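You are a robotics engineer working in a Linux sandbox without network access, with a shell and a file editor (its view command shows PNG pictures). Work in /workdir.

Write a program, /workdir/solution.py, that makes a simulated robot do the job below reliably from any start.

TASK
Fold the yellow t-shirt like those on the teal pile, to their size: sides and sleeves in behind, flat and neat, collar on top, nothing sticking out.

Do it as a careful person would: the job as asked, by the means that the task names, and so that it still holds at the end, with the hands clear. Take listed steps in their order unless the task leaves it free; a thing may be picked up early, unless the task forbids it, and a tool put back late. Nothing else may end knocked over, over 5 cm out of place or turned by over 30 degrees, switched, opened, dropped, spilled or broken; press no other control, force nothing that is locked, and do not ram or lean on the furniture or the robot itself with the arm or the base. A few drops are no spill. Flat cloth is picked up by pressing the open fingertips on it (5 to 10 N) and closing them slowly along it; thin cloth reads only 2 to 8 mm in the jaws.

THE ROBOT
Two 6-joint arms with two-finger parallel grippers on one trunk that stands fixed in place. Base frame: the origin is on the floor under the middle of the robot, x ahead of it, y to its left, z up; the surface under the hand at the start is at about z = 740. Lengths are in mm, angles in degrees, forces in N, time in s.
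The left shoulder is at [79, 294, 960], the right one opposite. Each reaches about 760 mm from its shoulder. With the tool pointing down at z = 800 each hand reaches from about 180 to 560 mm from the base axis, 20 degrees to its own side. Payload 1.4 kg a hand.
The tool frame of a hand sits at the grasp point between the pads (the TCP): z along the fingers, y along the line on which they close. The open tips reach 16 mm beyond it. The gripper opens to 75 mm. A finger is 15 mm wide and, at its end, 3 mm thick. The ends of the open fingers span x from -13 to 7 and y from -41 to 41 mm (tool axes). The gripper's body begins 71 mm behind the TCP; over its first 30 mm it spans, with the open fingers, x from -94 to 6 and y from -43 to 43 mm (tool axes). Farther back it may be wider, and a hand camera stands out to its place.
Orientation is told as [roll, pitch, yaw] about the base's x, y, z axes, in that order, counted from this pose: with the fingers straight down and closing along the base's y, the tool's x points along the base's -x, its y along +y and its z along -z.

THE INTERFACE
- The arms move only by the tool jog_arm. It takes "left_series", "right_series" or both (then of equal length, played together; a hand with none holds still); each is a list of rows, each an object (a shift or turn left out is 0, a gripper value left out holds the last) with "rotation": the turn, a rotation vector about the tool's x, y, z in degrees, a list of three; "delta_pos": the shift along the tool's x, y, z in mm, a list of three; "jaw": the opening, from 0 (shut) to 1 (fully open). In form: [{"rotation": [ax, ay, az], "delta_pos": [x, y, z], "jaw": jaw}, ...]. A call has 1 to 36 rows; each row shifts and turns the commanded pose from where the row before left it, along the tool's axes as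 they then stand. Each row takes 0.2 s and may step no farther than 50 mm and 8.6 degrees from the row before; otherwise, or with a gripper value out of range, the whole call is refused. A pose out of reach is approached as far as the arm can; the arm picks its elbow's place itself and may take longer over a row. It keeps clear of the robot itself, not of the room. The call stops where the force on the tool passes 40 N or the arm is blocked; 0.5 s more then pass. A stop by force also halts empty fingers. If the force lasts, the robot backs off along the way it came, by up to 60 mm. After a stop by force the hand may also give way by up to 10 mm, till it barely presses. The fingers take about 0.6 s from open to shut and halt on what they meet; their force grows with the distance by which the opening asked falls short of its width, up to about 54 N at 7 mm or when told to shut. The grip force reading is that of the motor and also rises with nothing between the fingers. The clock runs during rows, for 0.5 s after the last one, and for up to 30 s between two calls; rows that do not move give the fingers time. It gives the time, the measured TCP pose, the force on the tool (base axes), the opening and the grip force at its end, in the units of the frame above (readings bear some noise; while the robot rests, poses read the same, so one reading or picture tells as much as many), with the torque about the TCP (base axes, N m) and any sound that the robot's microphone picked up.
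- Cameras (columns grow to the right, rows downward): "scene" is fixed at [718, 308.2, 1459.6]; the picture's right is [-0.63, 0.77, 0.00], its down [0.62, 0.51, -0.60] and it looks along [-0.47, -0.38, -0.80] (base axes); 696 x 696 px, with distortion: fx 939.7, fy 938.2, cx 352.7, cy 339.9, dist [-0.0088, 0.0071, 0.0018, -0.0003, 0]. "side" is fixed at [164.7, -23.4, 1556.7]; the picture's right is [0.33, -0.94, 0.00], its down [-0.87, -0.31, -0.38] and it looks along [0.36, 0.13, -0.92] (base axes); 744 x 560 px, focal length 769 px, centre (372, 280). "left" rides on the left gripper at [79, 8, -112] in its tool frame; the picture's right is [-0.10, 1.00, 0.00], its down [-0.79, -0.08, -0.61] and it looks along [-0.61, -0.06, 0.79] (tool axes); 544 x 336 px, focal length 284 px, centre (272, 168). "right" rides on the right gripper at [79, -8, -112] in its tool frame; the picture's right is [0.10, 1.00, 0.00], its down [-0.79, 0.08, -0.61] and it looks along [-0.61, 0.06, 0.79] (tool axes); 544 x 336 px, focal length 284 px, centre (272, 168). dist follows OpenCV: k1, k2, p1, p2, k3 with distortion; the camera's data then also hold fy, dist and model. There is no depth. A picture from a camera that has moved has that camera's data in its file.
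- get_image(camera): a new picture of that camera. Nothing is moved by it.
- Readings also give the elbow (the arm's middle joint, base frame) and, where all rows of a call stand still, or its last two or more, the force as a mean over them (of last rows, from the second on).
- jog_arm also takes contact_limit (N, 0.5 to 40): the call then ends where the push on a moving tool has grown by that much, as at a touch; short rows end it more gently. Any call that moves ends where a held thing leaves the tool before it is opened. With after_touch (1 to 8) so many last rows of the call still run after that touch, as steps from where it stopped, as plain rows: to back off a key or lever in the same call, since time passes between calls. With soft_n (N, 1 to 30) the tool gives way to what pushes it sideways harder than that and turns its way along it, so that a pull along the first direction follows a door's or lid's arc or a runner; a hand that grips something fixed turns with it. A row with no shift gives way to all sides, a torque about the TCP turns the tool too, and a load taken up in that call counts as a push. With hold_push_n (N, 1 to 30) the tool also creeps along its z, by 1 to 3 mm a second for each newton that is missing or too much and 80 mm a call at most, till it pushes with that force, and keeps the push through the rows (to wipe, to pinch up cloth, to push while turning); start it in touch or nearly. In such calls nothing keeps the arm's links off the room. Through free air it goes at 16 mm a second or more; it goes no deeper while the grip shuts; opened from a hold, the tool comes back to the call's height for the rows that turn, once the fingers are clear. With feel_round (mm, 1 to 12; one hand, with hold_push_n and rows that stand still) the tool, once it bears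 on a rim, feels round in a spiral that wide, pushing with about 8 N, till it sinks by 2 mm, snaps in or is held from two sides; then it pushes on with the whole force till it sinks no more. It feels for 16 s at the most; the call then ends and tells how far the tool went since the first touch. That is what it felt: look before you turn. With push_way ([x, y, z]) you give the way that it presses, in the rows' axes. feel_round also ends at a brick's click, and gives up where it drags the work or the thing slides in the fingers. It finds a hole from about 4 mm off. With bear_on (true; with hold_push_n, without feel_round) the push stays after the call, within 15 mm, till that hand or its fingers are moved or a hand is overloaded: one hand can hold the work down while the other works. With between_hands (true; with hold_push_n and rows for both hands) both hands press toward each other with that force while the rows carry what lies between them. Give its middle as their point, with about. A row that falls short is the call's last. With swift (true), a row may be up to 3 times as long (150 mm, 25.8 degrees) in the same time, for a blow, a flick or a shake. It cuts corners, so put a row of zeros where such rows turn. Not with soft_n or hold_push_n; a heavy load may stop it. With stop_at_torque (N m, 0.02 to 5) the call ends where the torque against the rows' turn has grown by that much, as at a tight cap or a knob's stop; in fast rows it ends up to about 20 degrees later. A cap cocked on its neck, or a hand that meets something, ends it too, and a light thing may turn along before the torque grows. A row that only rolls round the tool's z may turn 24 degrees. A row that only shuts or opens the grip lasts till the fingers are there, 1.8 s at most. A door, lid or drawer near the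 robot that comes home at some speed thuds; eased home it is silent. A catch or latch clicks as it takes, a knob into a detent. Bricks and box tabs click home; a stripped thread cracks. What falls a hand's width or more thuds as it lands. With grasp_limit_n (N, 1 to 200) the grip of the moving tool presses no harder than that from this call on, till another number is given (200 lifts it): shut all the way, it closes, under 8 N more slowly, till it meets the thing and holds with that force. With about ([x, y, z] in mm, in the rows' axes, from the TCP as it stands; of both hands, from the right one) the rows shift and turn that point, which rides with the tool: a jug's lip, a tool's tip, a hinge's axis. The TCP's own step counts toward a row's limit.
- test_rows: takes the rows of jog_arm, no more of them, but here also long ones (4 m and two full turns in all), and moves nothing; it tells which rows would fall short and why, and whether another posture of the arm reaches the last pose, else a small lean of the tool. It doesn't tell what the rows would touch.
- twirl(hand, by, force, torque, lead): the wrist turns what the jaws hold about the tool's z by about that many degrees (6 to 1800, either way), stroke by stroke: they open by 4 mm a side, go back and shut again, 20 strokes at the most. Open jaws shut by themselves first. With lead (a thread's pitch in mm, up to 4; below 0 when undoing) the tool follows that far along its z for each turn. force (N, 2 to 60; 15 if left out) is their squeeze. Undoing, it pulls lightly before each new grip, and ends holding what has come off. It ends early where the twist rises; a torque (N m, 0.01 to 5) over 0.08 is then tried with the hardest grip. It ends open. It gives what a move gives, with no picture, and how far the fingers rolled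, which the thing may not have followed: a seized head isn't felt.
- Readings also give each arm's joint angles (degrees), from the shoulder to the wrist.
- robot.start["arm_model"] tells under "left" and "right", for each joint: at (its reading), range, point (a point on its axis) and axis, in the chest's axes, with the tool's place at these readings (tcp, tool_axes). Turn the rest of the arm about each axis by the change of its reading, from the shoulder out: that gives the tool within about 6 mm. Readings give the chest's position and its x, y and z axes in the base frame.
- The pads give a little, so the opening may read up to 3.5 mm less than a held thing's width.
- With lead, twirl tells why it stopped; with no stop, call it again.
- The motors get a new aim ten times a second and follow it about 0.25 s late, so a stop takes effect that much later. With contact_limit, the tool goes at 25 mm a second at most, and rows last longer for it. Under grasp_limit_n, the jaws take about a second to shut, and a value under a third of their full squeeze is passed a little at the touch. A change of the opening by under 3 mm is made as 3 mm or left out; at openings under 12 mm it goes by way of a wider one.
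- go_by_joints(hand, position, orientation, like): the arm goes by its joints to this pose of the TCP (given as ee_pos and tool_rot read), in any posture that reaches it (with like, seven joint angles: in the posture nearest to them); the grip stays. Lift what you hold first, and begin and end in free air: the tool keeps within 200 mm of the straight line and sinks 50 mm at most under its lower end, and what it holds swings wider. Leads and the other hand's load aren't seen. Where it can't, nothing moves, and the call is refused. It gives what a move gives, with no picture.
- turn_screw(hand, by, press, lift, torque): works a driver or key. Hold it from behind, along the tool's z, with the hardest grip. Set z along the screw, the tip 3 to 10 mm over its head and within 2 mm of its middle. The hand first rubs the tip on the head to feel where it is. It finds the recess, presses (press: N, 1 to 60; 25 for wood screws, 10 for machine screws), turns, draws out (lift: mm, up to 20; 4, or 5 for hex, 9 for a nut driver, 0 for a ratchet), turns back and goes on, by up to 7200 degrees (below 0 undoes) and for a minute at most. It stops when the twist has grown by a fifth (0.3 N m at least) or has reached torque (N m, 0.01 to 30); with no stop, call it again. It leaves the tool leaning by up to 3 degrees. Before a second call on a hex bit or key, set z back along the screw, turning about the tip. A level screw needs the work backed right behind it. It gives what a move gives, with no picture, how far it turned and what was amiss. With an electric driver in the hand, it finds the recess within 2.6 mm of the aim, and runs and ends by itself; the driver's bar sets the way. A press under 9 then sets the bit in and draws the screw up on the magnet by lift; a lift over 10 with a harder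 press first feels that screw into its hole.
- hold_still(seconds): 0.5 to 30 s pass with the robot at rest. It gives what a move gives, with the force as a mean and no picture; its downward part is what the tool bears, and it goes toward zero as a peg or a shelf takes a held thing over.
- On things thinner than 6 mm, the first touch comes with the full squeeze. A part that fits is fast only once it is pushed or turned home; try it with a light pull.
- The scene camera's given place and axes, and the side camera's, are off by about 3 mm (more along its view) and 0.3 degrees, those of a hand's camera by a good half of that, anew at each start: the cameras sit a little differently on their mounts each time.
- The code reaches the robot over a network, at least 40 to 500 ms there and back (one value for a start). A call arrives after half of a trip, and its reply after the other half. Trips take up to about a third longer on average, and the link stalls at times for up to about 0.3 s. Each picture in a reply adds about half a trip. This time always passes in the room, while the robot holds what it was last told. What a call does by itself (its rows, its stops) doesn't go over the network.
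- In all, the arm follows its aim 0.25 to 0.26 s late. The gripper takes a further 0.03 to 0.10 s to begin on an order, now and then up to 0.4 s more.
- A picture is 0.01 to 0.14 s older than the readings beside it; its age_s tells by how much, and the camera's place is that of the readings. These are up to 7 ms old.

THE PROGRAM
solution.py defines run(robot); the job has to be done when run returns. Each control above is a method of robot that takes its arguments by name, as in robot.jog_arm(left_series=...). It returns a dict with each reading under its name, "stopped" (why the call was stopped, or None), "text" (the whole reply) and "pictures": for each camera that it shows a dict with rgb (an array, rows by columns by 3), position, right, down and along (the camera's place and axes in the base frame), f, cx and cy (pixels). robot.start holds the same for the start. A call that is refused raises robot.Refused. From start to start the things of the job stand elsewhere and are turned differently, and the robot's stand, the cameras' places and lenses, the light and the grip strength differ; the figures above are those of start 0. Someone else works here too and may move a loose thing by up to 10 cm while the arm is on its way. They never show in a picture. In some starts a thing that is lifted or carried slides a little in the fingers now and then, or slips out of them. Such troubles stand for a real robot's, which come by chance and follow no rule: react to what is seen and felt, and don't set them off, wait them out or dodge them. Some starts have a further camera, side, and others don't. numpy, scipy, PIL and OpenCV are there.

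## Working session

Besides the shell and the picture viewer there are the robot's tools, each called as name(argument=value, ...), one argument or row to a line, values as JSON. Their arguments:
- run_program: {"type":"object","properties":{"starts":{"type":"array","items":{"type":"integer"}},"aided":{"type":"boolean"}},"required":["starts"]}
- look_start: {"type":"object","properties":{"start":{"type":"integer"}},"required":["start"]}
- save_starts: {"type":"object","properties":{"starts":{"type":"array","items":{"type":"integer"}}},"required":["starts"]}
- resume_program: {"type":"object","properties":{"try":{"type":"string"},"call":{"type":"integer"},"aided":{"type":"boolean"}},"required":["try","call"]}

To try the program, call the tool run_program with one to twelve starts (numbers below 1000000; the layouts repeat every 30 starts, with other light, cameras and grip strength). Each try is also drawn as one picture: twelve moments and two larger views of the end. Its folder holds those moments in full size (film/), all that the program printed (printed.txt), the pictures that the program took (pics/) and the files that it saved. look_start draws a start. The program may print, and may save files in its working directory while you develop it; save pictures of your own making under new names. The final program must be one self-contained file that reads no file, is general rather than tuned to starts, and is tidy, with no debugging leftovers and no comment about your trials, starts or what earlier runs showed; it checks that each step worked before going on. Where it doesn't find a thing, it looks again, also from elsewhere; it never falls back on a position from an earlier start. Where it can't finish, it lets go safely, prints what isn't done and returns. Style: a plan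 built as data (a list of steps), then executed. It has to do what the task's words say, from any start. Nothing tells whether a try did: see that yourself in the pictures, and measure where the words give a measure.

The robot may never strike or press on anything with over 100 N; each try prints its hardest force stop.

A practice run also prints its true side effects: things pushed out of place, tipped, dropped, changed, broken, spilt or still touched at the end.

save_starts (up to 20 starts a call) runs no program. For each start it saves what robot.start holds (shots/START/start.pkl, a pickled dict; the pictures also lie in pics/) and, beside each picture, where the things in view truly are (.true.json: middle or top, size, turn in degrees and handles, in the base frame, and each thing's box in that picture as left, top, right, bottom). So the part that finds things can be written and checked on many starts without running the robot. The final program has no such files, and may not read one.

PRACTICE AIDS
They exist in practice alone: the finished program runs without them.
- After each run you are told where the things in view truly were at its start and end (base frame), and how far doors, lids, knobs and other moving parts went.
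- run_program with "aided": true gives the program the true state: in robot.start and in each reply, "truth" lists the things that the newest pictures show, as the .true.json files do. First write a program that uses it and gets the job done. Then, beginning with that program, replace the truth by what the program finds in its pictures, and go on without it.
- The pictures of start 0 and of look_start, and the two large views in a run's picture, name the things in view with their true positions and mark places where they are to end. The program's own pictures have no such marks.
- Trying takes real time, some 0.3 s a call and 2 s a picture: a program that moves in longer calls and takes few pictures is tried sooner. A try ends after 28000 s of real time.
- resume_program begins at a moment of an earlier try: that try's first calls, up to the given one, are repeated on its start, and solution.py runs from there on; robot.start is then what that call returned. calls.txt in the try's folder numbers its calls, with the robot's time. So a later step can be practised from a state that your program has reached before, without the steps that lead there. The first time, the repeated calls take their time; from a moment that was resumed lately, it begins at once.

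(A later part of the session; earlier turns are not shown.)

```bash
cd /workdir && cat lib2.py && cat ms.py && cat lay.py && python3 lay.py && ls runs | head -100 | tr '\n' ' '
```

```text
import time, pickle
import numpy as np, cv2
from scipy.spatial.transform import Rotation as Rot
R0=np.diag([-1.,1,-1]); UP=np.array([0,0,1.]); TZ=740.; TIP=np.array([0,0,16.]); X=np.array([1.,0,0]); Y=np.array([0,1.,0])
SG={'left':1,'right':-1}; OTHER={'left':'right','right':'left'}
LOG=open('log.txt','w')
def print(*a,flush=True):
    LOG.write(' '.join(map(str,a))+'\n'); LOG.flush()
def rpy(r,p,y): return Rot.from_euler('xyz',[r,p,y],degrees=True).as_matrix()@R0
def rot(ax,deg): return Rot.from_rotvec(np.asarray(ax,float)/np.linalg.norm(ax)*deg,degrees=True).as_matrix()
def unit(v): v=np.asarray(v,float); return v/np.linalg.norm(v)
def hd(a): return np.array([np.cos(np.radians(a)),np.sin(np.radians(a)),0])
def ang(v): return float(np.degrees(np.arctan2(v[1],v[0])))
def pose(yaw,tilt=0,roll=0):
    """roll>0: fingers point to the tool's left (+y at yaw 0)"""
    return rot(UP,yaw)@rot(X,roll)@rot(Y,-tilt)@R0
def project(p, P):
    d=np.asarray(P,float)-np.asarray(p['position'])
    z=d@np.asarray(p['along']); x=d@np.asarray(p['right'])/z; y=d@np.asarray(p['down'])/z
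    if p.get('dist') is not None:
        k1,k2,p1,p2,k3=p['dist']; r2=x*x+y*y; k=1+k1*r2+k2*r2*r2+k3*r2**3
        x,y=x*k+2*p1*x*y+p2*(r2+2*x*x), y*k+p1*(r2+2*y*y)+2*p2*x*y
    return p['f']*x+p['cx'], p.get('fy',p['f'])*y+p['cy'], z
def yellow(rgb):
    f=rgb.astype(np.float32); return (np.minimum(f[...,0],1.35*f[...,1])-f[...,2])/(f.sum(-1)+25)
class Kin:
    STIFF=np.array([70,65,70,14,10,10.])
    def __init__(s,m,chest):
        i=[0,1,3,4,5,6]
        s.at=np.array(m['at'])[i]; s.ax=np.array(m['axis'])[i]; s.pt=np.array(m['point'])[i]+chest; s.rg=np.array(m['range'])[i]
        s.ax/=np.linalg.norm(s.ax,axis=1)[:,None]
        s.R=np.array(m['tool_axes']).T; s.tcp=np.array(m['tcp'])+chest+s.R@TIP
    def fk(s,q):
        R=np.eye(3); t=np.zeros(3); A=[];P=[]
        for k,Q in enumerate(Rot.from_rotvec(s.ax*np.radians(q-s.at)[:,None]).as_matrix()):
            A.append(R@s.ax[k]); P.append(R@s.pt[k]+t)
            t=t+R@(s.pt[k]-Q@s.pt[k]); R=R@Q
        p=R@s.tcp+t; A=np.array(A)
        return p,R@s.R,np.cross(A,p-np.array(P)).T,A.T
    def ik(s,p,R):
        q=s.at.copy()
        for _ in range(60):
            pp,RR,Jp,Jr=s.fk(q)
            e=np.r_[p-pp,200*Rot.from_matrix(R@RR.T).as_rotvec()]
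            if np.linalg.norm(e)<0.1: break
            J=np.vstack([Jp,200*Jr])
            d=np.degrees(J.T@np.linalg.solve(J@J.T+25*np.eye(6),e))
            q=np.clip(q+d*min(1,20/np.abs(d).max()),s.rg[:,0],s.rg[:,1])
        return q,np.linalg.norm(e)
    def pressed(s,p,R,F):
        q,_=s.ik(p,R); p0,Ra,Jp,_=s.fk(q)
        p1,Rb,_,_=s.fk(q+np.degrees(Jp.T@(-UP*F)/1000/s.STIFF))
        return p+p1-p0,Rb@Ra.T@R
class Bot:
    """positions are fingertip positions"""
    def __init__(s,robot):
        s.r=robot; s.last=robot.start; s.t0=time.time(); s.n=0
        s.R={h:s.ori(h) for h in SG}
        s.p={h:s.tip(h) for h in SG}
        s.kin={h:Kin(robot.start['arm_model'][h],np.array(robot.start['chest position'])) for h in SG} if 'arm_model' in robot.start else None
        s.truth=robot.start.get('truth'); s.rec=[]
    def ori(s,h): return rpy(*s.last[h+'_tool_rot'])
    def tip(s,h): return np.array(s.last[h+'_ee_pos'],float)+s.ori(h)@TIP
    def log(s,tag,hs):
        r=s.last
        for h in hs:
            print(f"[{s.n} {time.time()-s.t0:.0f}s t={r['time']:.1f}] {tag} {h[0]} cmd={np.round(s.p[h])} tip={np.round(s.tip(h),1)} rot={r[h+'_tool_rot']} F={r[h+'_wrist_force']} w={r[h+'_gripper_width']} g={r[h+'_grip_force']}",r['stopped'] or '',flush=True)
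        ex=[l for l in r['text'].split('\n') if l.split(':')[0] not in r and not l.startswith(('left_','right_'))]
        if ex: print('  !!',ex)
        s.rec.append((tag,{h:(s.p[h].copy(),s.R[h].copy()) for h in SG},{k:v for k,v in r.items() if k not in('pictures','truth')}))
        pickle.dump(s.rec,open('rec.pkl','wb'))
    def rows(s,p0,Ra,ps):
        rows=[]
        for p,R,j in ps:
            d=(p-R@TIP)-(p0-Ra@TIP)
            row={'delta_pos':[float(v) for v in Ra.T@d],'rotation':[float(v) for v in Rot.from_matrix(Ra.T@R).as_rotvec(degrees=True)]}
            if j is not None: row['jaw']=float(j)/75
            rows.append(row); p0,Ra=p,R
        return rows
    def path(s,paths,tag='',**kw):
        n=len(next(iter(paths.values())))
        for a in range(0,n,36):
            args={}
            for h,ps in paths.items():
                args[h+'_series']=s.rows(s.p[h],s.R[h],ps[a:a+36]); s.p[h],s.R[h],_=ps[a:a+36][-1]
            s.last=s.r.jog_arm(**args,**kw); s.n+=1; s.log(tag,paths)
        return s.last
    def dense(s,ways,step=44,jaw=None,rest=0):
        n=len(next(iter(ways.values()))); ps={h:[] for h in ways}; cur={h:(s.p[h],s.R[h]) for h in ways}
        for i in range(n):
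            m=1; tg={h:(np.array(w[i][0],float),cur[h][1] if w[i][1] is None else w[i][1]) for h,w in ways.items()}
            js={h:w[i][2] if len(w[i])>2 else jaw for h,w in ways.items()}
            for h,(p,R) in tg.items():
                m=max(m,int(np.ceil(np.linalg.norm(p-cur[h][0])/step)),int(np.ceil(np.degrees(Rot.from_matrix(cur[h][1].T@R).magnitude())/8.3)))
            for h,(p,R) in tg.items():
                p0,Ra=cur[h]; v=Rot.from_matrix(Ra.T@R).as_rotvec()
                ps[h]+=[(p0+(p-p0)*k/m, Ra@Rot.from_rotvec(v*k/m).as_matrix(),js[h]) for k in range(1,m+1)]
            cur=tg
        for h in ps: ps[h]+=[ps[h][-1]]*rest
        return ps
    def via(s,ways,step=44,jaw=None,tag='',rest=0,**kw): return s.path(s.dense(ways,step,jaw,rest),tag,**kw)
    def test(s,ways,jaw=20):
        return s.r.test_rows(**{h+'_series':s.rows(s.p[h],s.R[h],[(np.array(p,float),R,jaw) for p,R in w]) for h,w in ways.items()})['text'].replace('\n',' | ')
    def move(s,tg,**kw): return s.via({h:[v] for h,v in tg.items()},**kw)
    def still(s,hs,n,jaw=None,tag='',**kw): return s.path({h:[(s.p[h],s.R[h],jaw)]*n for h in hs},tag,**kw)
    def pic(s,cam):
        r=s.r.get_image(camera=cam); s.n+=1
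        if r.get('truth'):
            s.truth=r['truth']
            for t in r['truth']:
                if 'yellow' in t['name'] and cam=='side': print(f"[{s.n}] pic {cam}",{k:t[k] for k in t if k not in('name','box','corners')},flush=True)
        return r['pictures'][cam]
    def park(s,hs):
        s.via({h:[(np.r_[s.p[h][:2],max(s.p[h][2],830)],None),([260,SG[h]*480,930],rpy(0,0,SG[h]*30))] for h in hs},tag='park')
        for h in hs:
            if np.linalg.norm(s.tip(h)-s.p[h])>9 or Rot.from_matrix(s.ori(h).T@s.R[h]).magnitude()>0.04:
                print('RESYNC',h); s.p[h]=s.tip(h); s.R[h]=s.ori(h)
    def shirt(s):
        t=[t for t in s.truth if 'yellow' in t['name']][0]
        c=np.array(t['own_corners'])[:,:2]; o=(c[0]+c[1])/2; v=unit((c[1]-c[0])+(c[2]-c[3]))
        return np.r_[o,TZ],np.array([v[1],-v[0],0]),np.r_[v,0]
VAR={}
import sys,glob,os,numpy as np,cv2
from vw import *
def tile(f,w,box,raw):
    p=load(f); n=os.path.basename(f)[:-4]
    if 'left' in n or 'right' in n: im=p['rgb'][0:250,147:397]
    elif any(r in n for r in raw): im=p['rgb']
    else: im=top(p,748,box[:2],box[2:],max(box[3]-box[2],box[1]-box[0])/w)
    sc=w/max(im.shape[:2]); im=cv2.resize(im,None,fx=sc,fy=sc,interpolation=cv2.INTER_AREA if sc<1 else cv2.INTER_CUBIC)
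    c=np.zeros((w,w,3),np.uint8); im=im[:w,:w]; c[:im.shape[0],:im.shape[1]]=im
    cv2.putText(c,f.split('/')[1].split('start')[1]+' '+n,(5,18),0,0.55,(255,0,255),2); return c
if __name__=='__main__':
    import argparse
    a=argparse.ArgumentParser(); a.add_argument('runs'); a.add_argument('-s',nargs='*'); a.add_argument('-l',type=int,default=0); a.add_argument('-i',nargs='*',type=int); a.add_argument('-c',type=int,default=0); a.add_argument('-w',type=int,default=400); a.add_argument('-b',nargs=4,type=int,default=(190,730,-240,300)); a.add_argument('-r',nargs='*',default=())
    a=a.parse_args(); rows=[]
    for r in sorted(glob.glob('runs/'+a.runs+'*'),key=lambda r:(r.split('_')[0],int(''.join(c for c in r.split('start')[1].split('_')[0] if c.isdigit())))):
        fs=[f for f in sorted(glob.glob(r+'/pics/*.png')) if not os.path.basename(f).startswith('000') and (not a.s or any(s in os.path.basename(f) for s in a.s))]
        if a.i: fs=[fs[i] for i in a.i if -len(fs)<=i<len(fs)]
        rows.append([tile(f,a.w,a.b,a.r) for f in fs[-a.l:]])
    if a.c:
        t=sum(rows,[]); rows=[t[i:i+a.c] for i in range(0,len(t),a.c)]
    n=max(map(len,rows))
    cv2.imwrite('view/z.png',np.vstack([np.hstack(r+[np.zeros((a.w,a.w,3),np.uint8)]*(n-len(r))) for r in rows])[:,:,::-1])
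import json,glob,pickle,numpy as np,cv2
from tmpl import *
HALF=[(0,150),(229,151),(215,186),(295,237),(352,142),(383,70),(397,50),(386,28)]
OUT=np.array(HALF+[(s,-t) for s,t in HALF[::-1]],float)
def things(i):
    d={}
    for f in glob.glob(f'shots/{i}/pics/*.true.json'):
        for t in json.load(open(f))['things']: d[t['name']+str(t['centre'])]=t
    return list(d.values())
def teal(i):
    P=[]
    for t in things(i):
        if 'teal' in t['name']:
            a=np.radians([v for k,v in t.items() if 'turn' in k or 'yaw' in k][0]); u=np.array([np.cos(a),np.sin(a)]); v=np.array([-u[1],u[0]]); sz=t['size']
            P+=[np.array(t['centre'][:2])+u*sz[0]/2*p+v*sz[1]/2*q for p in(-1,1) for q in(-1,1)]
    return cv2.convexHull(np.array(P,np.float32)) if P else None
def gap(hull,pts):
    D=np.vstack([np.linspace(pts[i],pts[(i+1)%len(pts)],12) for i in range(len(pts))])
    return min(-cv2.pointPolygonTest(hull,(float(x),float(y)),True) for x,y in D)
if __name__=='__main__':
    print([t for t in things(0) if 'teal' in t['name']][0])
    ims=[]
    for i in range(30):
        o,u,v=frame(truth(i)); H=teal(i); P=o+OUT[:,:1]*u+OUT[:,1:]*v
        if H is None: print(i,'no teal',np.round(o)); continue
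        y0=next(y for y in range(-200,300,5) if all(gap(H,OUT+[255,yy])>25 for yy in (y,y+20,y+50,y+100,y+200)))
        print(i,'hem',np.round(o),'ang %.0f'%np.degrees(np.arctan2(u[1],u[0])),'teal x',np.round([H[:,0,0].min(),H[:,0,0].max()]),'ymax %.0f'%H[:,0,1].max(),'gap %.0f'%gap(H,P),'y0min',y0)
{'name': 'folded teal t-shirt', 'centre': [542.0, -320.0, 770.0], 'size': [180.0, 199.0, 20.0], 'yaw': -96.0, 'tilt': 0, 'foot_top_z': [760.0, 781.0]}
0 hem [353.  58.] ang 3 teal x [434. 658.] ymax -212 gap 75 y0min 40
1 hem [300.  12.] ang -6 teal x [279. 502.] ymax -335 gap 121 y0min -120
2 hem [ 266. -126.] ang 21 teal x [204. 442.] ymax -346 gap 96 y0min -170
3 hem [281.  84.] ang -10 teal x [328. 581.] ymax -248 gap 97 y0min -45
4 hem [262.  80.] ang -9 teal x [333. 560.] ymax -280 gap 102 y0min -45
5 hem [248. -54.] ang 3 teal x [286. 542.] ymax -355 gap 107 y0min -135
6 hem [289. 124.] ang 2 teal x [305. 522.] ymax -198 gap 131 y0min 35
7 hem [221. 104.] ang 0 teal x [261. 496.] ymax -180 gap 95 y0min 10
8 hem [234.  98.] ang -11 teal x [188. 446.] ymax -217 gap 112 y0min -40
9 hem [190. 124.] ang -1 teal x [204. 422.] ymax -187 gap 95 y0min -10
10 hem [299. -49.] ang 0 teal x [349. 559.] ymax -364 gap 91 y0min -105
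11 hem [254. -63.] ang 14 teal x [258. 471.] ymax -350 gap 145 y0min -135
12 hem [252.  42.] ang 0 teal x [342. 569.] ymax -283 gap 89 y0min -20
13 hem [289.  44.] ang 3 teal x [256. 472.] ymax -314 gap 193 y0min -110
14 hem [226.  72.] ang -6 teal x [207. 447.] ymax -264 gap 133 y0min -85
15 hem [254. 156.] ang -9 teal x [307. 529.] ymax -238 gap 133 y0min -5
16 hem [320.  98.] ang 3 teal x [433. 649.] ymax -160 gap 54 y0min 95
17 hem [304. -40.] ang 12 teal x [292. 508.] ymax -295 gap 109 y0min -70
18 hem [262. -80.] ang 7 teal x [327. 537.] ymax -418 gap 152 y0min -165
19 hem [218.  80.] ang 15 teal x [206. 431.] ymax -136 gap 74 y0min 40
20 hem [217.  -8.] ang -10 teal x [206. 417.] ymax -335 gap 75 y0min -160
21 hem [262. -56.] ang 13 teal x [317. 556.] ymax -327 gap 137 y0min -110
22 hem [308.  58.] ang 9 teal x [304. 522.] ymax -180 gap 96 y0min 65
23 hem [249. -42.] ang -0 teal x [247. 489.] ymax -356 gap 141 y0min -180
24 hem [221.  78.] ang -13 teal x [274. 529.] ymax -248 gap 68 y0min -70
25 hem [208.  32.] ang -10 teal x [243. 487.] ymax -305 gap 55 y0min -125
26 hem [178.  69.] ang 4 teal x [215. 449.] ymax -205 gap 110 y0min -30
27 hem [246. 103.] ang -5 teal x [358. 568.] ymax -269 gap 114 y0min -10
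28 hem [267.  66.] ang 8 teal x [312. 546.] ymax -232 gap 129 y0min 15
29 hem [262. 107.] ang 11 teal x [271. 487.] ymax -145 gap 111 y0min 80
002_start1 005_start12 007_start102 007_start42 007_start72 008_start102 008_start12 008_start132 008_start162 008_start192 008_start222 008_start42 008_start72 009_start10 010_start10 012_start102 012_start12 012_start132 012_start162 012_start192 012_start222 012_start42 012_start72 013_start10 014_start0 014_start1 014_start10 014_start11 014_start2 014_start3 014_start4 014_start5 014_start6 014_start7 014_start8 014_start9 
```

View /workdir/start0/pics/000_scene.png

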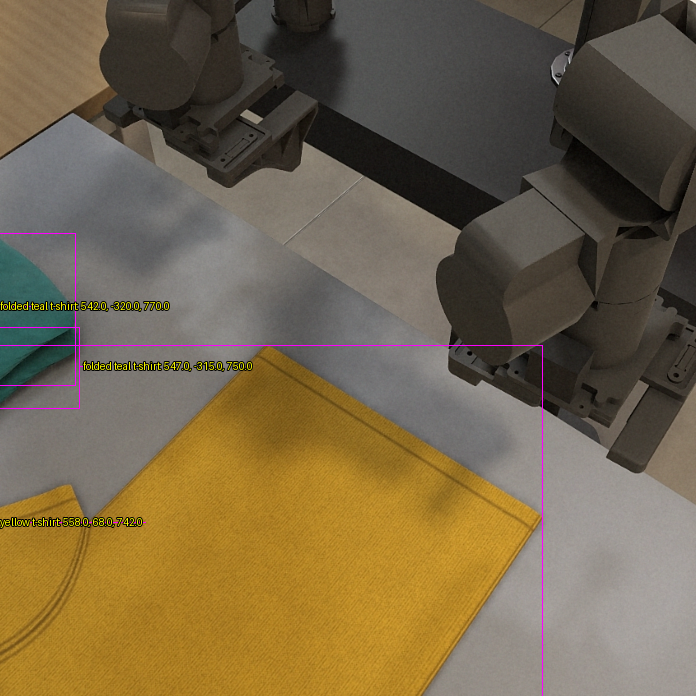

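View /workdir/start0/pics/000_side.png

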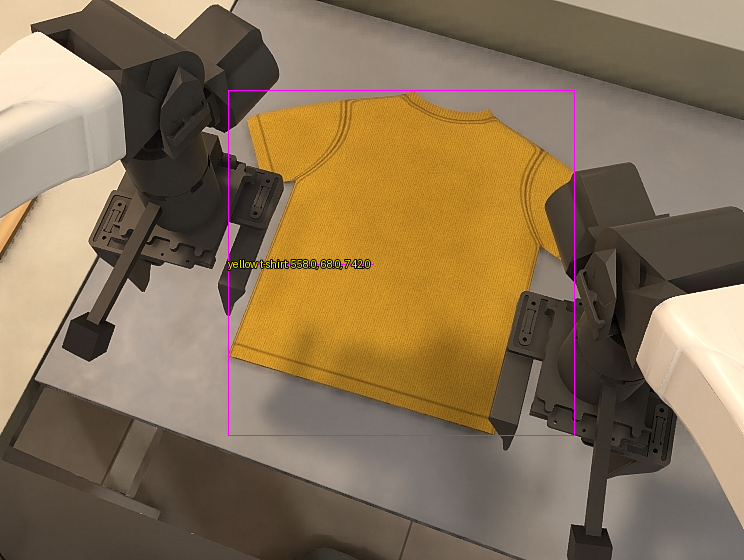

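```bash
cd /workdir && head -50 runs/014_start0/log.txt | cut -c1-220; ls runs/014_start0/pics | grep png | tr '\n' ' '; grep -h "pinch\|press\|touch" runs/012_start12/log.txt | cut -c1-200 | head -20
```

```text
VAR {'pics': 1}
[1 3s t=2.6] park:211 l cmd=[270.0, 480.0, 930.0] tip=[270.2, 476.8, 929.1] rot=[-0.0, 0.0, 30.0] F=[0.0, -0.0, -1.0] w=74.9 g=0.0
[1 3s t=2.6] park:211 r cmd=[270.0, -480.0, 930.0] tip=[267.9, -480.2, 930.7] rot=[-0.0, -0.0, -30.0] F=[-4.0, 3.0, -2.0] w=74.9 g=0.0
[2] TRUTH top 748.0 c [558.0, 68.0, 742.0] [[360.0, -92.0, 742.0], [346.0, 209.0, 742.0], [648.0, 303.0, 743.0], [670.0, -157.0, 743.0]] [738.0, 77.0, 742.0]
[3] LOOK () [354.0, 59.0] 2.7 seen 1.00 like 0.986 L [150, 150, 191, 234, 146] R [149, 149, 190, 232, 146] s -1 395 rect [473.0, 397.0]
[4 9s t=7.1] slide:519 l cmd=[409.0, 161.0, 775.0] tip=[411.7, 159.4, 779.5] rot=[0.0, -27.0, -52.0] F=[0.0, 0.0, 1.0] w=36.0 g=0.1
[4 9s t=7.1] slide:519 r cmd=[419.0, -38.0, 775.0] tip=[418.8, -39.0, 776.9] rot=[0.0, -26.0, 58.0] F=[-1.0, -1.0, 2.0] w=36.0 g=0.2
[5 13s t=8.3] touch:222 l cmd=[409.0, 161.0, 744.0] tip=[411.2, 159.9, 747.6] rot=[0.0, -27.0, -52.0] F=[-0.0, 1.0, 2.0] w=36.0 g=0.0
[5 13s t=8.3] touch:222 r cmd=[419.0, -38.0, 744.0] tip=[421.5, -37.2, 751.0] rot=[0.0, -26.0, 58.0] F=[-1.0, -1.0, 2.0] w=36.0 g=0.1
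[6 42s t=11.9] slide:524 l cmd=[313.0, 85.0, 735.0] tip=[329.8, 76.3, 745.8] rot=[1.0, -27.0, -34.0] F=[2.0, 0.0, 3.0] w=36.0 g=0.0
[6 42s t=11.9] slide:524 r cmd=[384.0, -120.0, 737.0] tip=[399.6, -105.4, 749.2] rot=[-1.0, -27.0, 76.0] F=[2.0, 2.0, 4.0] w=36.0 g=0.2
[7 50s t=13.5] slide:525 l cmd=[330.0, 76.0, 776.0] tip=[328.6, 76.8, 772.6] rot=[0.0, -26.0, -35.0] F=[-0.0, 0.0, -2.0] w=36.0 g=0.0
[7 50s t=13.5] slide:525 r cmd=[400.0, -105.0, 779.0] tip=[397.6, -105.7, 776.0] rot=[0.0, -26.0, 75.0] F=[0.0, 1.0, -2.0] w=36.0 g=0.1
SLID to [306.0, -36.0] 20.0
[8 53s t=17.4] park:211 l cmd=[270.0, 480.0, 930.0] tip=[267.2, 480.6, 928.5] rot=[-0.0, -0.0, 30.0] F=[-4.0, -3.0, -1.0] w=36.0 g=0.0
[8 53s t=17.4] park:211 r cmd=[270.0, -480.0, 930.0] tip=[268.5, -474.5, 930.8] rot=[0.0, -0.0, -30.0] F=[-4.0, 3.0, -2.0] w=36.0 g=0.1
[9] TRUTH top 747.0 c [499.0, 34.0, 742.0] [[353.0, -172.0, 742.0], [259.0, 107.0, 742.0], [519.0, 284.0, 743.0], [668.0, -150.0, 742.0]] [669.0, 93.0, 742.0]
[10] LOOK () [306.0, -32.0] 19.0 seen 1.00 like 0.982 L [146, 148, 190, 233, 147] R [147, 147, 190, 231, 145] s -1 396 rect [471.0, 397.0]
[11 61s t=22.2] pinch:419 l cmd=[488.0, 256.0, 761.0] tip=[487.8, 254.1, 763.0] rot=[-0.0, -10.0, 51.0] F=[0.0, -0.0, 2.0] w=23.0 g=0.0
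[11 61s t=22.2] pinch:419 r cmd=[281.0, 114.0, 757.0] tip=[282.8, 111.4, 757.8] rot=[0.0, -0.0, 19.0] F=[0.0, 0.0, 1.0] w=23.0 g=0.0
[12] OFFSET left 17 [4.0, 7.0] tip [488.0, 254.0, 763.0]
[13] OFFSET right 14 [9.0, -15.0] tip [283.0, 111.0, 758.0]
[14 64s t=23.3] pinch:429 l cmd=[483.0, 251.0, 761.0] tip=[481.4, 250.7, 758.2] rot=[0.0, -9.0, 51.0] F=[3.0, 1.0, -1.0] w=23.0 g=0.0
[14 64s t=23.3] pinch:429 r cmd=[271.0, 131.0, 757.0] tip=[273.1, 129.4, 757.8] rot=[0.0, -0.0, 19.0] F=[-3.0, -6.0, 0.0] w=23.0 g=0.0
[15 69s t=24.3] touch:222 l cmd=[483.0, 251.0, 740.0] tip=[484.1, 249.9, 743.8] rot=[-1.0, -10.0, 52.0] F=[-0.0, 0.0, 1.0] w=23.0 g=0.0
[15 69s t=24.3] touch:222 r cmd=[271.0, 131.0, 738.0] tip=[272.9, 130.9, 745.6] rot=[0.0, -0.0, 19.0] F=[4.0, 5.0, 2.0] w=23.0 g=0.1
[16] OFFSET left 2 [2.0, 4.0] tip [484.0, 250.0, 744.0]
[17] OFFSET right 1 [10.0, -14.0] tip [273.0, 131.0, 746.0]
[18 77s t=25.6] pinch:435 l cmd=[466.0, 253.0, 720.0] tip=[483.1, 249.8, 742.1] rot=[-0.0, -10.0, 52.0] F=[-6.0, 2.0, 10.0] w=23.0 g=0.0
[18 77s t=25.6] pinch:435 r cmd=[269.0, 117.0, 716.0] tip=[274.0, 129.1, 743.4] rot=[-0.0, 0.0, 19.0] F=[-3.0, -7.0, 9.0] w=23.0 g=0.0
[19 94s t=27.4] pinch:443 l cmd=[473.0, 247.0, 719.0] tip=[487.1, 246.7, 742.6] rot=[1.0, -10.0, 51.0] F=[-2.0, 2.0, 9.0] w=1.9 g=27.9
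[19 94s t=27.4] pinch:443 r cmd=[272.0, 108.0, 716.0] tip=[275.8, 123.4, 743.8] rot=[-0.0, 0.0, 19.0] F=[1.0, 3.0, 9.0] w=0.7 g=1.2
[20 100s t=28.2] pinch:447 l cmd=[487.0, 247.0, 743.0] tip=[487.6, 246.9, 744.7] rot=[-0.0, -10.0, 52.0] F=[5.0, -0.0, -0.0] w=1.9 g=28.0
[20 100s t=28.2] pinch:447 r cmd=[276.0, 123.0, 744.0] tip=[276.2, 123.2, 746.3] rot=[0.0, 0.0, 19.0] F=[2.0, 5.0, 0.0] w=0.5 g=0.3
[21 105s t=29.2] pinch:448 l cmd=[487.0, 247.0, 743.0] tip=[486.6, 246.1, 744.2] rot=[-0.0, -10.0, 52.0] F=[1.0, 1.0, 2.0] w=22.8 g=0.2
[21 105s t=29.2] pinch:448 r cmd=[276.0, 123.0, 744.0] tip=[276.7, 124.3, 746.7] rot=[0.0, 0.0, 19.0] F=[-2.0, -2.0, 1.0] w=23.5 g=0.1
fold the left side in: the pinch missed the cloth
[22 110s t=30.2] let_go:595 l cmd=[487.0, 247.0, 743.0] tip=[486.0, 246.3, 744.5] rot=[-0.0, -10.0, 52.0] F=[-0.0, 0.0, 1.0] w=30.0 g=0.0
[22 110s t=30.2] let_go:595 r cmd=[276.0, 123.0, 744.0] tip=[277.8, 125.4, 746.2] rot=[0.0, -0.0, 19.0] F=[4.0, 6.0, 0.0] w=30.5 g=0.1
[23 117s t=34.2] park:211 l cmd=[270.0, 480.0, 930.0] tip=[268.8, 478.1, 928.2] rot=[-0.0, 0.0, 30.0] F=[1.0, -1.0, -1.0] w=30.0 g=0.1
[23 117s t=34.2] park:211 r cmd=[270.0, -480.0, 930.0] tip=[270.4, -478.7, 928.8] rot=[-0.0, -0.0, -30.0] F=[-4.0, 3.0, -2.0] w=30.5 g=0.1
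[24] TRUTH top 754.0 c [496.0, 37.0, 742.0] [[354.0, -172.0, 742.0], [260.0, 107.0, 742.0], [511.0, 281.0, 745.0], [669.0, -145.0, 742.0]] [665.0, 98.0, 742.0]
[25] LOOK () [305.0, -31.0] 19.3 seen 1.00 like 0.979 L [144, 150, 189, 225, 142] R [147, 147, 189, 231, 143] s -1 394 rect [466.0, 396.0]
[26 123s t=38.9] pinch:419 l cmd=[485.0, 258.0, 761.0] tip=[484.0, 255.4, 765.3] rot=[-0.0, -10.0, 52.0] F=[2.0, -0.0, 1.0] w=22.8 g=0.0
[26 123s t=38.9] pinch:419 r cmd=[279.0, 114.0, 757.0] tip=[281.6, 114.3, 758.1] rot=[0.0, 0.0, 19.0] F=[-3.0, -4.0, 1.0] w=23.5 g=0.0
[27] OFFSET left 20 [3.0, 4.0] tip [484.0, 255.0, 765.0]
[28] OFFSET right 14 [9.0, -15.0] tip [282.0, 114.0, 758.0]
[29 126s t=40.0] pinch:429 l cmd=[482.0, 256.0, 761.0] tip=[482.3, 254.6, 763.3] rot=[0.0, -10.0, 52.0] F=[2.0, 0.0, 0.0] w=22.8 g=0.1
[29 126s t=40.0] pinch:429 r cmd=[268.0, 129.0, 757.0] tip=[271.0, 130.1, 757.7] rot=[0.0, -0.0, 19.0] F=[-4.0, -6.0, 0.0] w=23.5 g=0.1
[30 130s t=41.0] touch:222 l cmd=[482.0, 256.0, 740.0] tip=[482.3, 255.8, 744.6] rot=[-0.0, -10.0, 52.0] F=[2.0, -1.0, 1.0] w=22.8 g=0.1
000_left.png 000_right.png 000_scene.png 000_side.png 002_side.png 003_scene.png 011_side.png 012_scene.png 014_left.png 015_right.png 019_left.png 020_right.png 029_side.png 030_scene.png 032_left.png 033_right.png 037_left.png 038_right.png 046_side.png 047_scene.png 049_left.png 050_right.png 054_left.png 055_right.png 064_side.png 065_scene.png [2 3s t=3.2] touch l cmd=[362. 148. 738.] tip=[362.8 145.3 742.5] rot=[-0.2, -0.2, 0.4] F=[-0.3, -1.1, 3.4] w=40.0 g=0.0 
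[2 3s t=3.2] touch r cmd=[363. -62. 738.] tip=[364.3 -61.1 743.3] rot=[0.4, -0.2, 0.4] F=[-1.4, -1.4, 2.6] w=40.0 g=0.1 
[3 7s t=4.1] press l cmd=[358. 151. 732.] tip=[362.3 145.5 742. ] rot=[-0.4, -0.1, 0.4] F=[-2.8, 1.7, 4.8] w=40.0 g=0.0 
[3 7s t=4.1] press r cmd=[359. -67. 731.] tip=[363.3 -61.  742.8] rot=[0.1, -0.1, 0.5] F=[-2.2, -1.7, 4.9] w=39.8 g=0.1 
[11 34s t=16.6] touch l cmd=[508. 231. 740.] tip=[510.1 231.  744.1] rot=[-0.3, -9.9, 33.8] F=[0.2, 1.0, 1.8] w=29.9 g=0.1 
[11 34s t=16.6] touch r cmd=[264. 169. 738.] tip=[266.5 167.9 749.2] rot=[0.2, -0.1, 1.5] F=[-0.5, -5.9, 4.4] w=28.1 g=0.4 
[12 40s t=17.9] press l cmd=[489. 235. 718.] tip=[509.6 232.6 742. ] rot=[-0.4, -9.9, 34.1] F=[-5.6, 1.4, 7.6] w=29.9 g=0.0 
[12 40s t=17.9] press r cmd=[262. 153. 715.] tip=[266.6 167.3 748.4] rot=[-0.2, -0.2, 1.4] F=[0.5, -0.8, 7.6] w=28.1 g=0.0 
[15 62s t=21.2] pinch l cmd=[496. 225. 717.] tip=[512.7 225.4 741.7] rot=[0.7, -9.7, 33.8] F=[-1.6, 1.0, 8.5] w=2.1 g=58.5 
[15 62s t=21.2] pinch r cmd=[262. 142. 717.] tip=[266.3 161.  748.7] rot=[0.8, -0.5, 1.3] F=[0.8, 3.1, 7.7] w=2.3 g=58.8 
[26 111s t=38.5] touch r cmd=[ 509. -188.  740.] tip=[ 510.6 -190.6  742.9] rot=[0.1, -10.1, -31.5] F=[0.6, 0.3, 2.6] w=30.1 g=0.0 
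[26 111s t=38.5] touch l cmd=[ 261. -137.  738.] tip=[ 262.3 -136.2  746.5] rot=[-0.4, 0.2, 1.4] F=[-3.4, 5.0, 2.9] w=28.1 g=0.4 
[27 116s t=39.6] press r cmd=[ 490. -193.  715.] tip=[ 509.7 -190.9  741. ] rot=[0.1, -10.0, -31.6] F=[2.8, -0.3, 9.9] w=30.1 g=0.0 
[27 116s t=39.6] press l cmd=[ 258. -121.  716.] tip=[ 262.1 -135.7  745.5] rot=[0.0, 0.2, 1.3] F=[-1.2, 1.8, 5.0] w=27.8 g=0.1 
[30 131s t=42.8] pinch r cmd=[ 496. -183.  714.] tip=[ 513.6 -184.2  741.3] rot=[-0.6, -9.4, -31.7] F=[-0.9, -1.9, 9.9] w=1.8 g=58.9 
[30 131s t=42.8] pinch l cmd=[ 257. -109.  717.] tip=[ 262.6 -129.5  746. ] rot=[-0.8, -0.3, 1.3] F=[1.5, -2.2, 6.6] w=1.6 g=46.7 
[41 192s t=60.0] touch l cmd=[609.  69. 746.] tip=[613.2  70.6 751.1] rot=[0.2, -32.6, -44.3] F=[-7.6, 2.8, 3.3] w=39.6 g=0.2 
[41 192s t=60.0] touch r cmd=[597. -70. 746.] tip=[602.2 -73.6 751.3] rot=[-0.4, -32.8, 45.7] F=[1.1, -0.1, 2.8] w=39.8 g=0.1 
[42 202s t=61.4] press l cmd=[576.  85. 701.] tip=[611.7  71.3 747.3] rot=[-0.1, -32.3, -44.0] F=[-5.0, 2.3, 9.0] w=39.6 g=0.0 
[42 202s t=61.4] press r cmd=[564. -86. 702.] tip=[600.3 -73.9 747.6] rot=[0.2, -32.4, 45.1] F=[1.7, 0.4, 8.4] w=39.8 g=0.1 
```

```bash
cd /workdir && python3 ms.py 012 -s side -i 1 2 -1 -w 300 -c 6
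```

```text
(no output)
```

View /workdir/view/z.png

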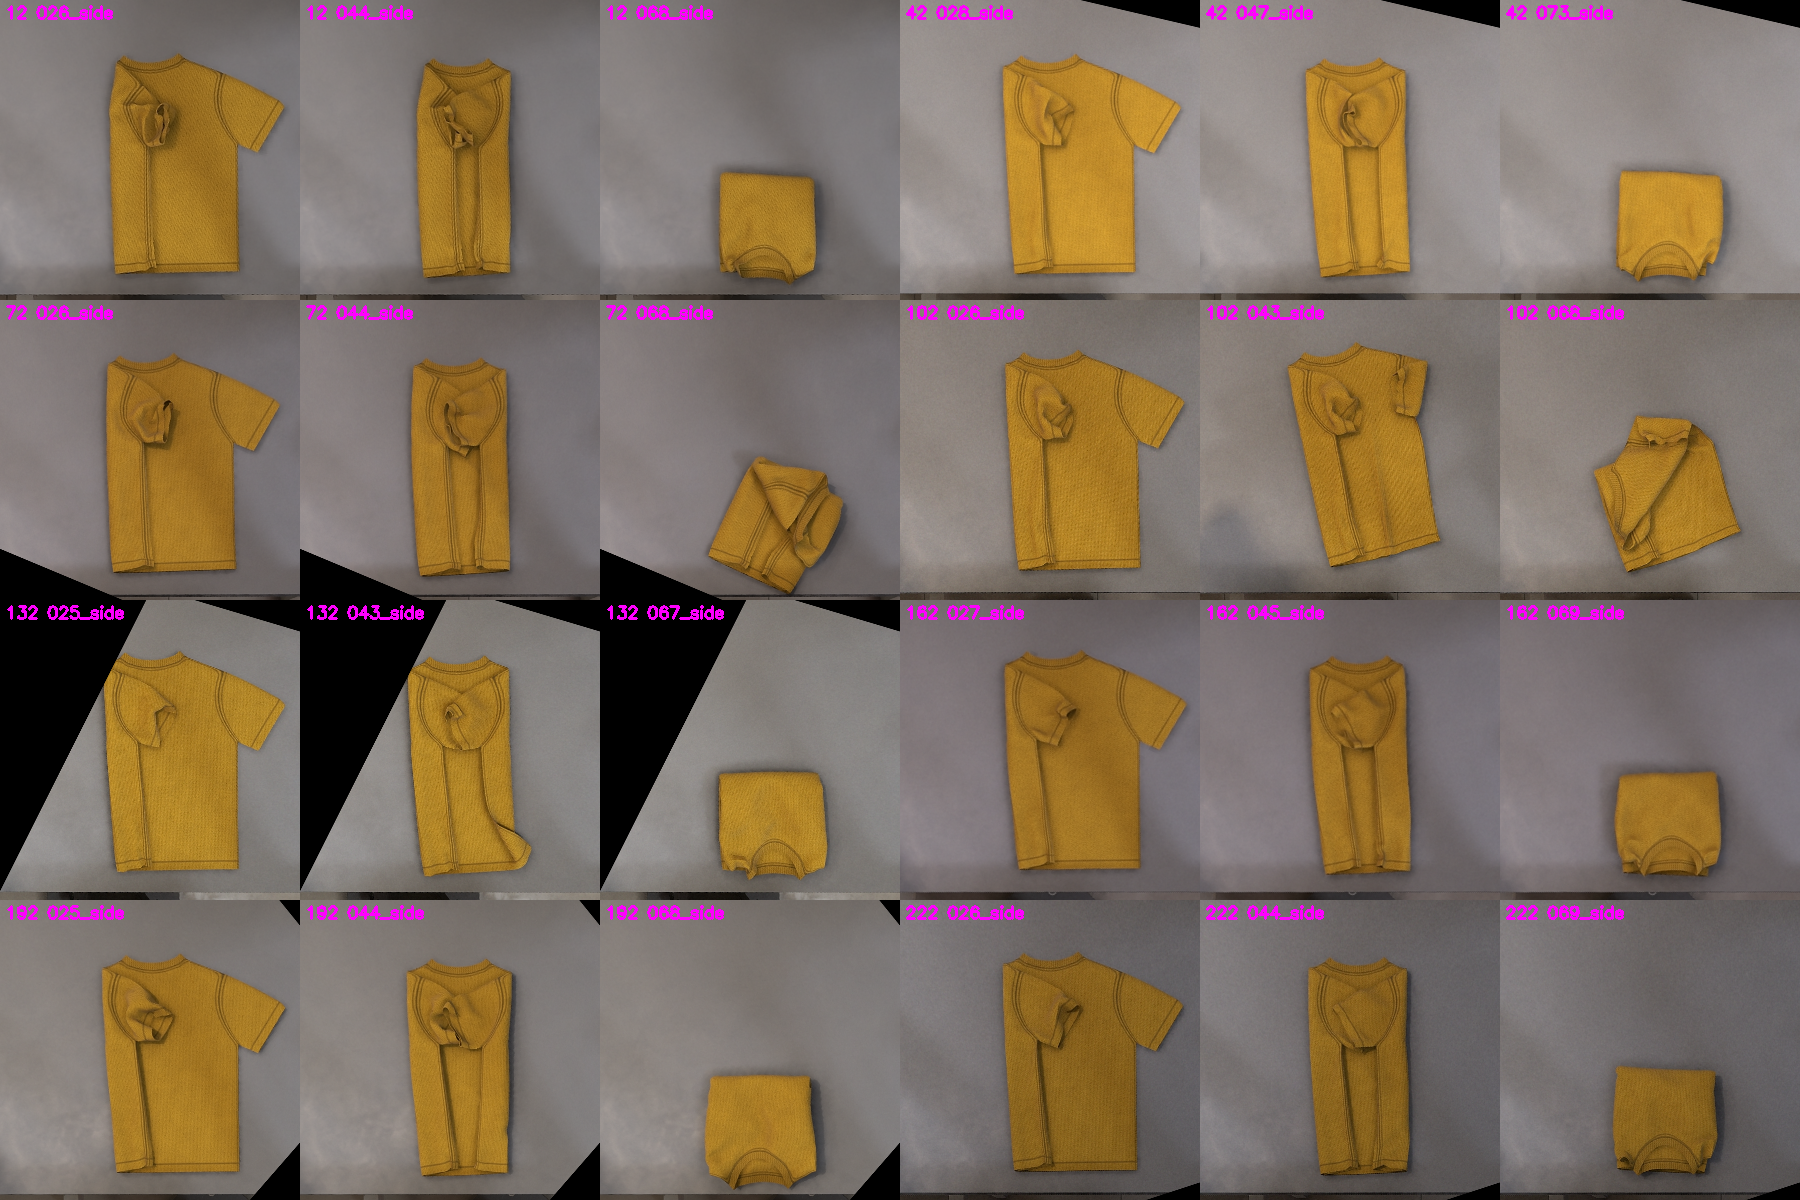

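```bash
cd /workdir && python3 - <<'E'
import cv2,glob,numpy as np
fs=['runs/014_start0/pics/020_right.png','runs/014_start0/pics/038_right.png','runs/014_start0/pics/019_left.png']
import os
fs+=sorted(glob.glob('runs/012_start12/pics/*right.png'))[2:3]+sorted(glob.glob('runs/012_start102/pics/*left.png'))[4:5]+sorted(glob.glob('runs/012_start132/pics/*left.png'))[4:5]
ims=[]
for f in fs:
    im=cv2.imread(f); cv2.putText(im,f[5:],(5,18),0,0.55,(255,0,255),2); ims.append(im)
cv2.imwrite('view/z.png',np.vstack([np.hstack(ims[:3]),np.hstack(ims[3:6])]))
E
grep -h "pinch:443\|OFFSET.* [12] " runs/014_start{6,7,9}/log.txt | cut -c1-200 | head -40
```

```text
[16] OFFSET left 2 [1.0, -1.0] tip [477.0, 260.0, 743.0]
[17] OFFSET right 1 [4.0, 0.0] tip [273.0, 116.0, 744.0]
[19 94s t=29.1] pinch:443 l cmd=[466.0, 257.0, 719.0] tip=[479.7, 257.2, 741.2] rot=[1.0, -10.0, 53.0] F=[-2.0, 1.0, 9.0] w=1.9 g=52.3
[19 94s t=29.1] pinch:443 r cmd=[272.0, 93.0, 716.0] tip=[275.7, 109.9, 742.3] rot=[0.0, -0.0, 21.0] F=[-3.0, -3.0, 8.0] w=0.0 g=13.4
[31] OFFSET left 2 [2.0, -3.0] tip [474.0, 266.0, 744.0]
[32] OFFSET right 1 [4.0, 0.0] tip [271.0, 122.0, 744.0]
[34 161s t=47.4] pinch:443 l cmd=[464.0, 263.0, 720.0] tip=[477.0, 262.4, 741.0] rot=[1.0, -10.0, 52.0] F=[-2.0, 1.0, 8.0] w=1.9 g=20.2
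[34 161s t=47.4] pinch:443 r cmd=[270.0, 99.0, 716.0] tip=[274.7, 115.6, 742.4] rot=[0.0, -0.0, 20.0] F=[-0.0, 2.0, 8.0] w=0.0 g=0.7
[46] OFFSET left 2 [0.0, -3.0] tip [473.0, 266.0, 742.0]
[47] OFFSET right 1 [2.0, -2.0] tip [268.0, 120.0, 744.0]
[49 220s t=65.2] pinch:443 l cmd=[462.0, 262.0, 719.0] tip=[476.5, 263.2, 741.1] rot=[0.0, -10.0, 53.0] F=[-3.0, 2.0, 9.0] w=1.9 g=40.6
[49 220s t=65.2] pinch:443 r cmd=[268.0, 98.0, 716.0] tip=[271.5, 114.6, 742.6] rot=[-0.0, -0.0, 20.0] F=[3.0, 5.0, 10.0] w=0.0 g=11.4
[16] OFFSET left 2 [-4.0, 7.0] tip [488.0, 263.0, 745.0]
[17] OFFSET right 1 [0.0, 8.0] tip [277.0, 120.0, 746.0]
[20] OFFSET left 2 [-4.0, 7.0] tip [483.0, 259.0, 746.0]
[21] OFFSET right 1 [-1.0, 9.0] tip [276.0, 118.0, 746.0]
[23 111s t=33.9] pinch:443 l cmd=[472.0, 256.0, 721.0] tip=[482.9, 255.9, 741.0] rot=[1.0, -9.0, 52.0] F=[-2.0, 2.0, 9.0] w=1.9 g=32.6
[23 111s t=33.9] pinch:443 r cmd=[276.0, 96.0, 718.0] tip=[278.8, 111.8, 745.5] rot=[-0.0, -0.0, 20.0] F=[4.0, 7.0, 8.0] w=0.0 g=2.3
[35] OFFSET left 2 [-6.0, 5.0] tip [485.0, 268.0, 743.0]
[36] OFFSET right 1 [-1.0, 6.0] tip [274.0, 125.0, 746.0]
[38 180s t=53.2] pinch:443 l cmd=[474.0, 264.0, 719.0] tip=[487.0, 264.3, 740.7] rot=[0.0, -9.0, 52.0] F=[-2.0, 1.0, 9.0] w=1.9 g=42.2
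[38 180s t=53.2] pinch:443 r cmd=[273.0, 103.0, 718.0] tip=[276.4, 118.4, 745.0] rot=[0.0, -0.0, 20.0] F=[2.0, 4.0, 9.0] w=0.0 g=2.5
[50] OFFSET left 2 [-4.0, 7.0] tip [482.0, 271.0, 746.0]
[51] OFFSET right 1 [0.0, 7.0] tip [273.0, 132.0, 747.0]
[53 235s t=72.6] pinch:443 l cmd=[471.0, 267.0, 722.0] tip=[482.4, 267.2, 740.9] rot=[1.0, -9.0, 51.0] F=[-3.0, 2.0, 8.0] w=2.5 g=16.3
[53 235s t=72.6] pinch:443 r cmd=[273.0, 109.0, 717.0] tip=[275.8, 125.5, 745.1] rot=[0.0, -0.0, 19.0] F=[1.0, 4.0, 8.0] w=0.3 g=0.8
[16] OFFSET left 2 [7.0, 6.0] tip [478.0, 257.0, 747.0]
[17] OFFSET right 1 [5.0, -13.0] tip [272.0, 136.0, 748.0]
[19 101s t=29.4] pinch:443 l cmd=[467.0, 254.0, 723.0] tip=[478.2, 254.4, 741.9] rot=[1.0, -9.0, 51.0] F=[-2.0, 1.0, 7.0] w=2.2 g=36.2
[19 101s t=29.4] pinch:443 r cmd=[272.0, 113.0, 718.0] tip=[274.8, 129.9, 747.0] rot=[0.0, -0.0, 19.0] F=[1.0, 3.0, 8.0] w=2.0 g=23.9
[32] OFFSET left 2 [5.0, 4.0] tip [478.0, 258.0, 749.0]
[33] OFFSET right 1 [5.0, -12.0] tip [268.0, 136.0, 749.0]
[35 163s t=47.4] pinch:443 l cmd=[467.0, 255.0, 725.0] tip=[477.1, 256.1, 742.2] rot=[2.0, -9.0, 50.0] F=[-2.0, 1.0, 4.0] w=1.9 g=22.3
[35 163s t=47.4] pinch:443 r cmd=[267.0, 113.0, 719.0] tip=[271.1, 129.5, 747.1] rot=[1.0, -0.0, 18.0] F=[2.0, 4.0, 8.0] w=2.0 g=23.0
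[48] OFFSET left 2 [6.0, 4.0] tip [478.0, 255.0, 749.0]
[49] OFFSET right 1 [4.0, -12.0] tip [269.0, 135.0, 748.0]
[51 227s t=65.4] pinch:443 l cmd=[467.0, 252.0, 725.0] tip=[477.3, 252.7, 740.4] rot=[2.0, -10.0, 49.0] F=[-2.0, 2.0, 4.0] w=0.0 g=40.5
[51 227s t=65.4] pinch:443 r cmd=[268.0, 112.0, 719.0] tip=[272.3, 127.7, 747.0] rot=[0.0, 0.0, 18.0] F=[1.0, 4.0, 8.0] w=2.4 g=17.1
```

View /workdir/view/z.png

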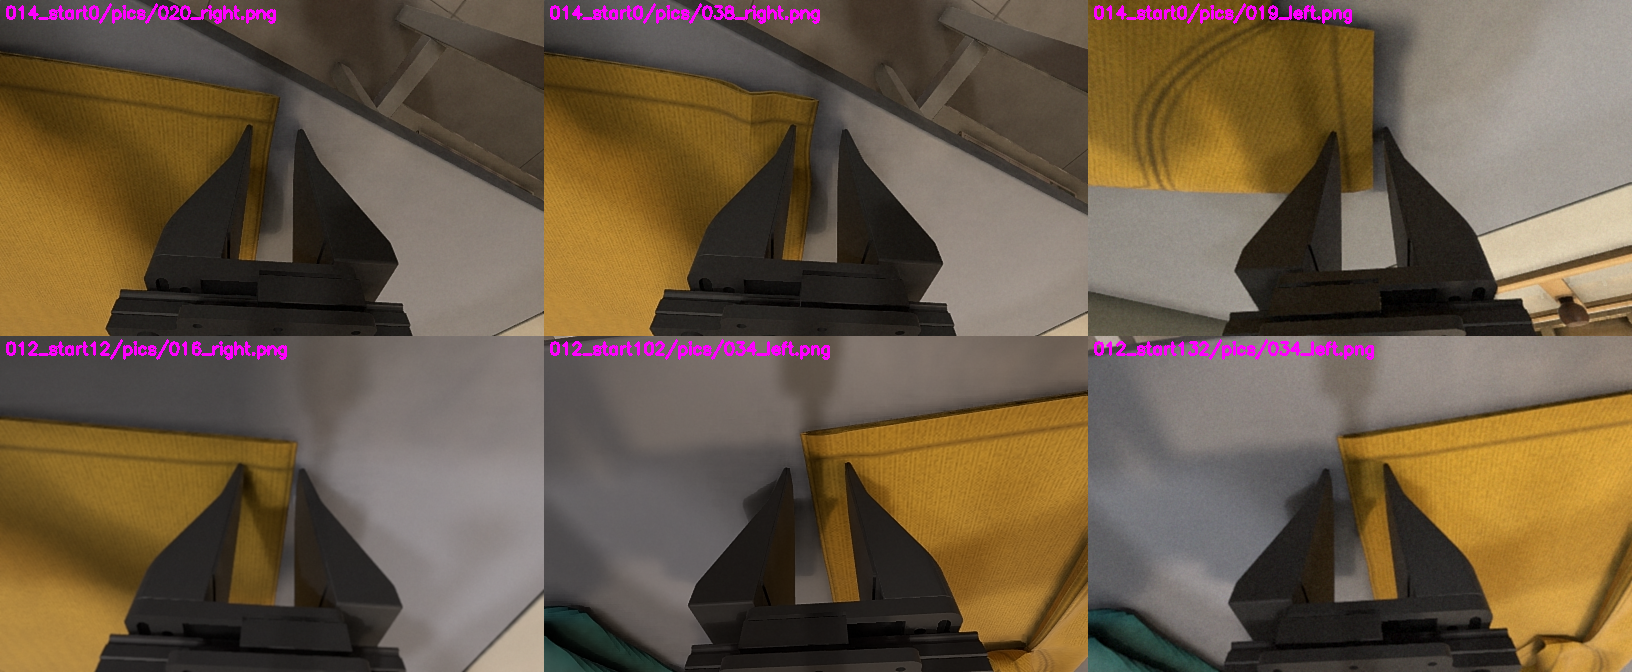

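```bash
cd /workdir && python3 ms.py 014 -s side -i 0 1 -w 280 -c 6 -b 150 780 -330 380 && for i in 0 1 2 3 4 5 6 7 8 9 10 11; do echo $i $(grep -m2 "touch:222" runs/014_start$i/log.txt | sed 's/.*tip=\(\[[^]]*\]\).*/\1/') $(grep -m2 "slide:524" runs/014_start$i/log.txt | sed 's/.*tip=\(\[[^]]*\]\).*F=\(\[[^]]*\]\).*/\1 \2/'); done
```

```text
0 [411.2, 159.9, 747.6] [421.5, -37.2, 751.0] [329.8, 76.3, 745.8] [2.0, 0.0, 3.0] [399.6, -105.4, 749.2] [2.0, 2.0, 4.0]
1 [395.8, 102.5, 752.0] [369.5, -92.8, 747.8] [354.7, 86.2, 753.4] [2.0, 0.0, 6.0] [415.6, -97.6, 745.9] [-3.0, -1.0, 5.0]
2 [339.9, 3.9, 752.4] [410.3, -179.2, 746.7] [380.4, 99.9, 750.2] [1.0, -3.0, 3.0] [445.4, -89.4, 743.8] [-1.0, -2.0, 6.0]
3 [396.1, 166.1, 746.5] [361.2, -30.0, 746.7] [363.0, 97.2, 742.2] [-0.0, 2.0, 4.0] [431.4, -91.1, 743.2] [-2.0, -0.0, 4.0]
4 [394.1, 158.2, 747.4] [365.0, -37.7, 748.1] [377.2, 103.9, 744.0] [-0.0, 2.0, 2.0] [442.6, -88.3, 741.5] [-3.0, 0.0, 3.0]
5 [378.0, 49.4, 750.3] [387.5, -147.0, 749.8] [396.4, 99.3, 749.1] [-1.0, -2.0, 5.0] [463.5, -83.7, 748.7] [-4.0, -2.0, 7.0]
6 [378.9, 225.5, 745.5] [383.0, 25.0, 748.2] [357.8, 90.4, 744.3] [0.0, 2.0, 4.0] [422.5, -95.2, 741.7] [0.0, 1.0, 3.0]
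7 [380.4, 209.3, 747.2] [382.4, 9.4, 749.0] [424.7, 121.0, 746.3] [-2.0, 2.0, 6.0] [488.1, -66.6, 741.9] [-3.0, -1.0, 4.0]
8 [396.5, 168.2, 746.7] [359.8, -26.6, 749.0] [404.7, 110.7, 742.9] [-3.0, 2.0, 5.0] [470.6, -79.6, 746.6] [1.0, 1.0, 3.0]
9 [381.8, 219.9, 747.0] [379.0, 20.7, 750.1] [449.9, 130.9, 744.3] [1.0, 1.0, 5.0] [516.2, -60.2, 747.3] [2.0, 3.0, 4.0]
10 [382.2, 47.3, 751.9] [380.7, -150.1, 748.5] [354.6, 82.1, 751.7] [3.0, -2.0, 3.0] [415.1, -105.3, 744.9] [1.0, -1.0, 4.0]
11 [354.8, 63.3, 751.2] [401.5, -126.9, 747.0] [388.9, 103.9, 749.9] [-2.0, -1.0, 5.0] [453.4, -85.4, 741.2] [-1.0, -1.0, 5.0]
```

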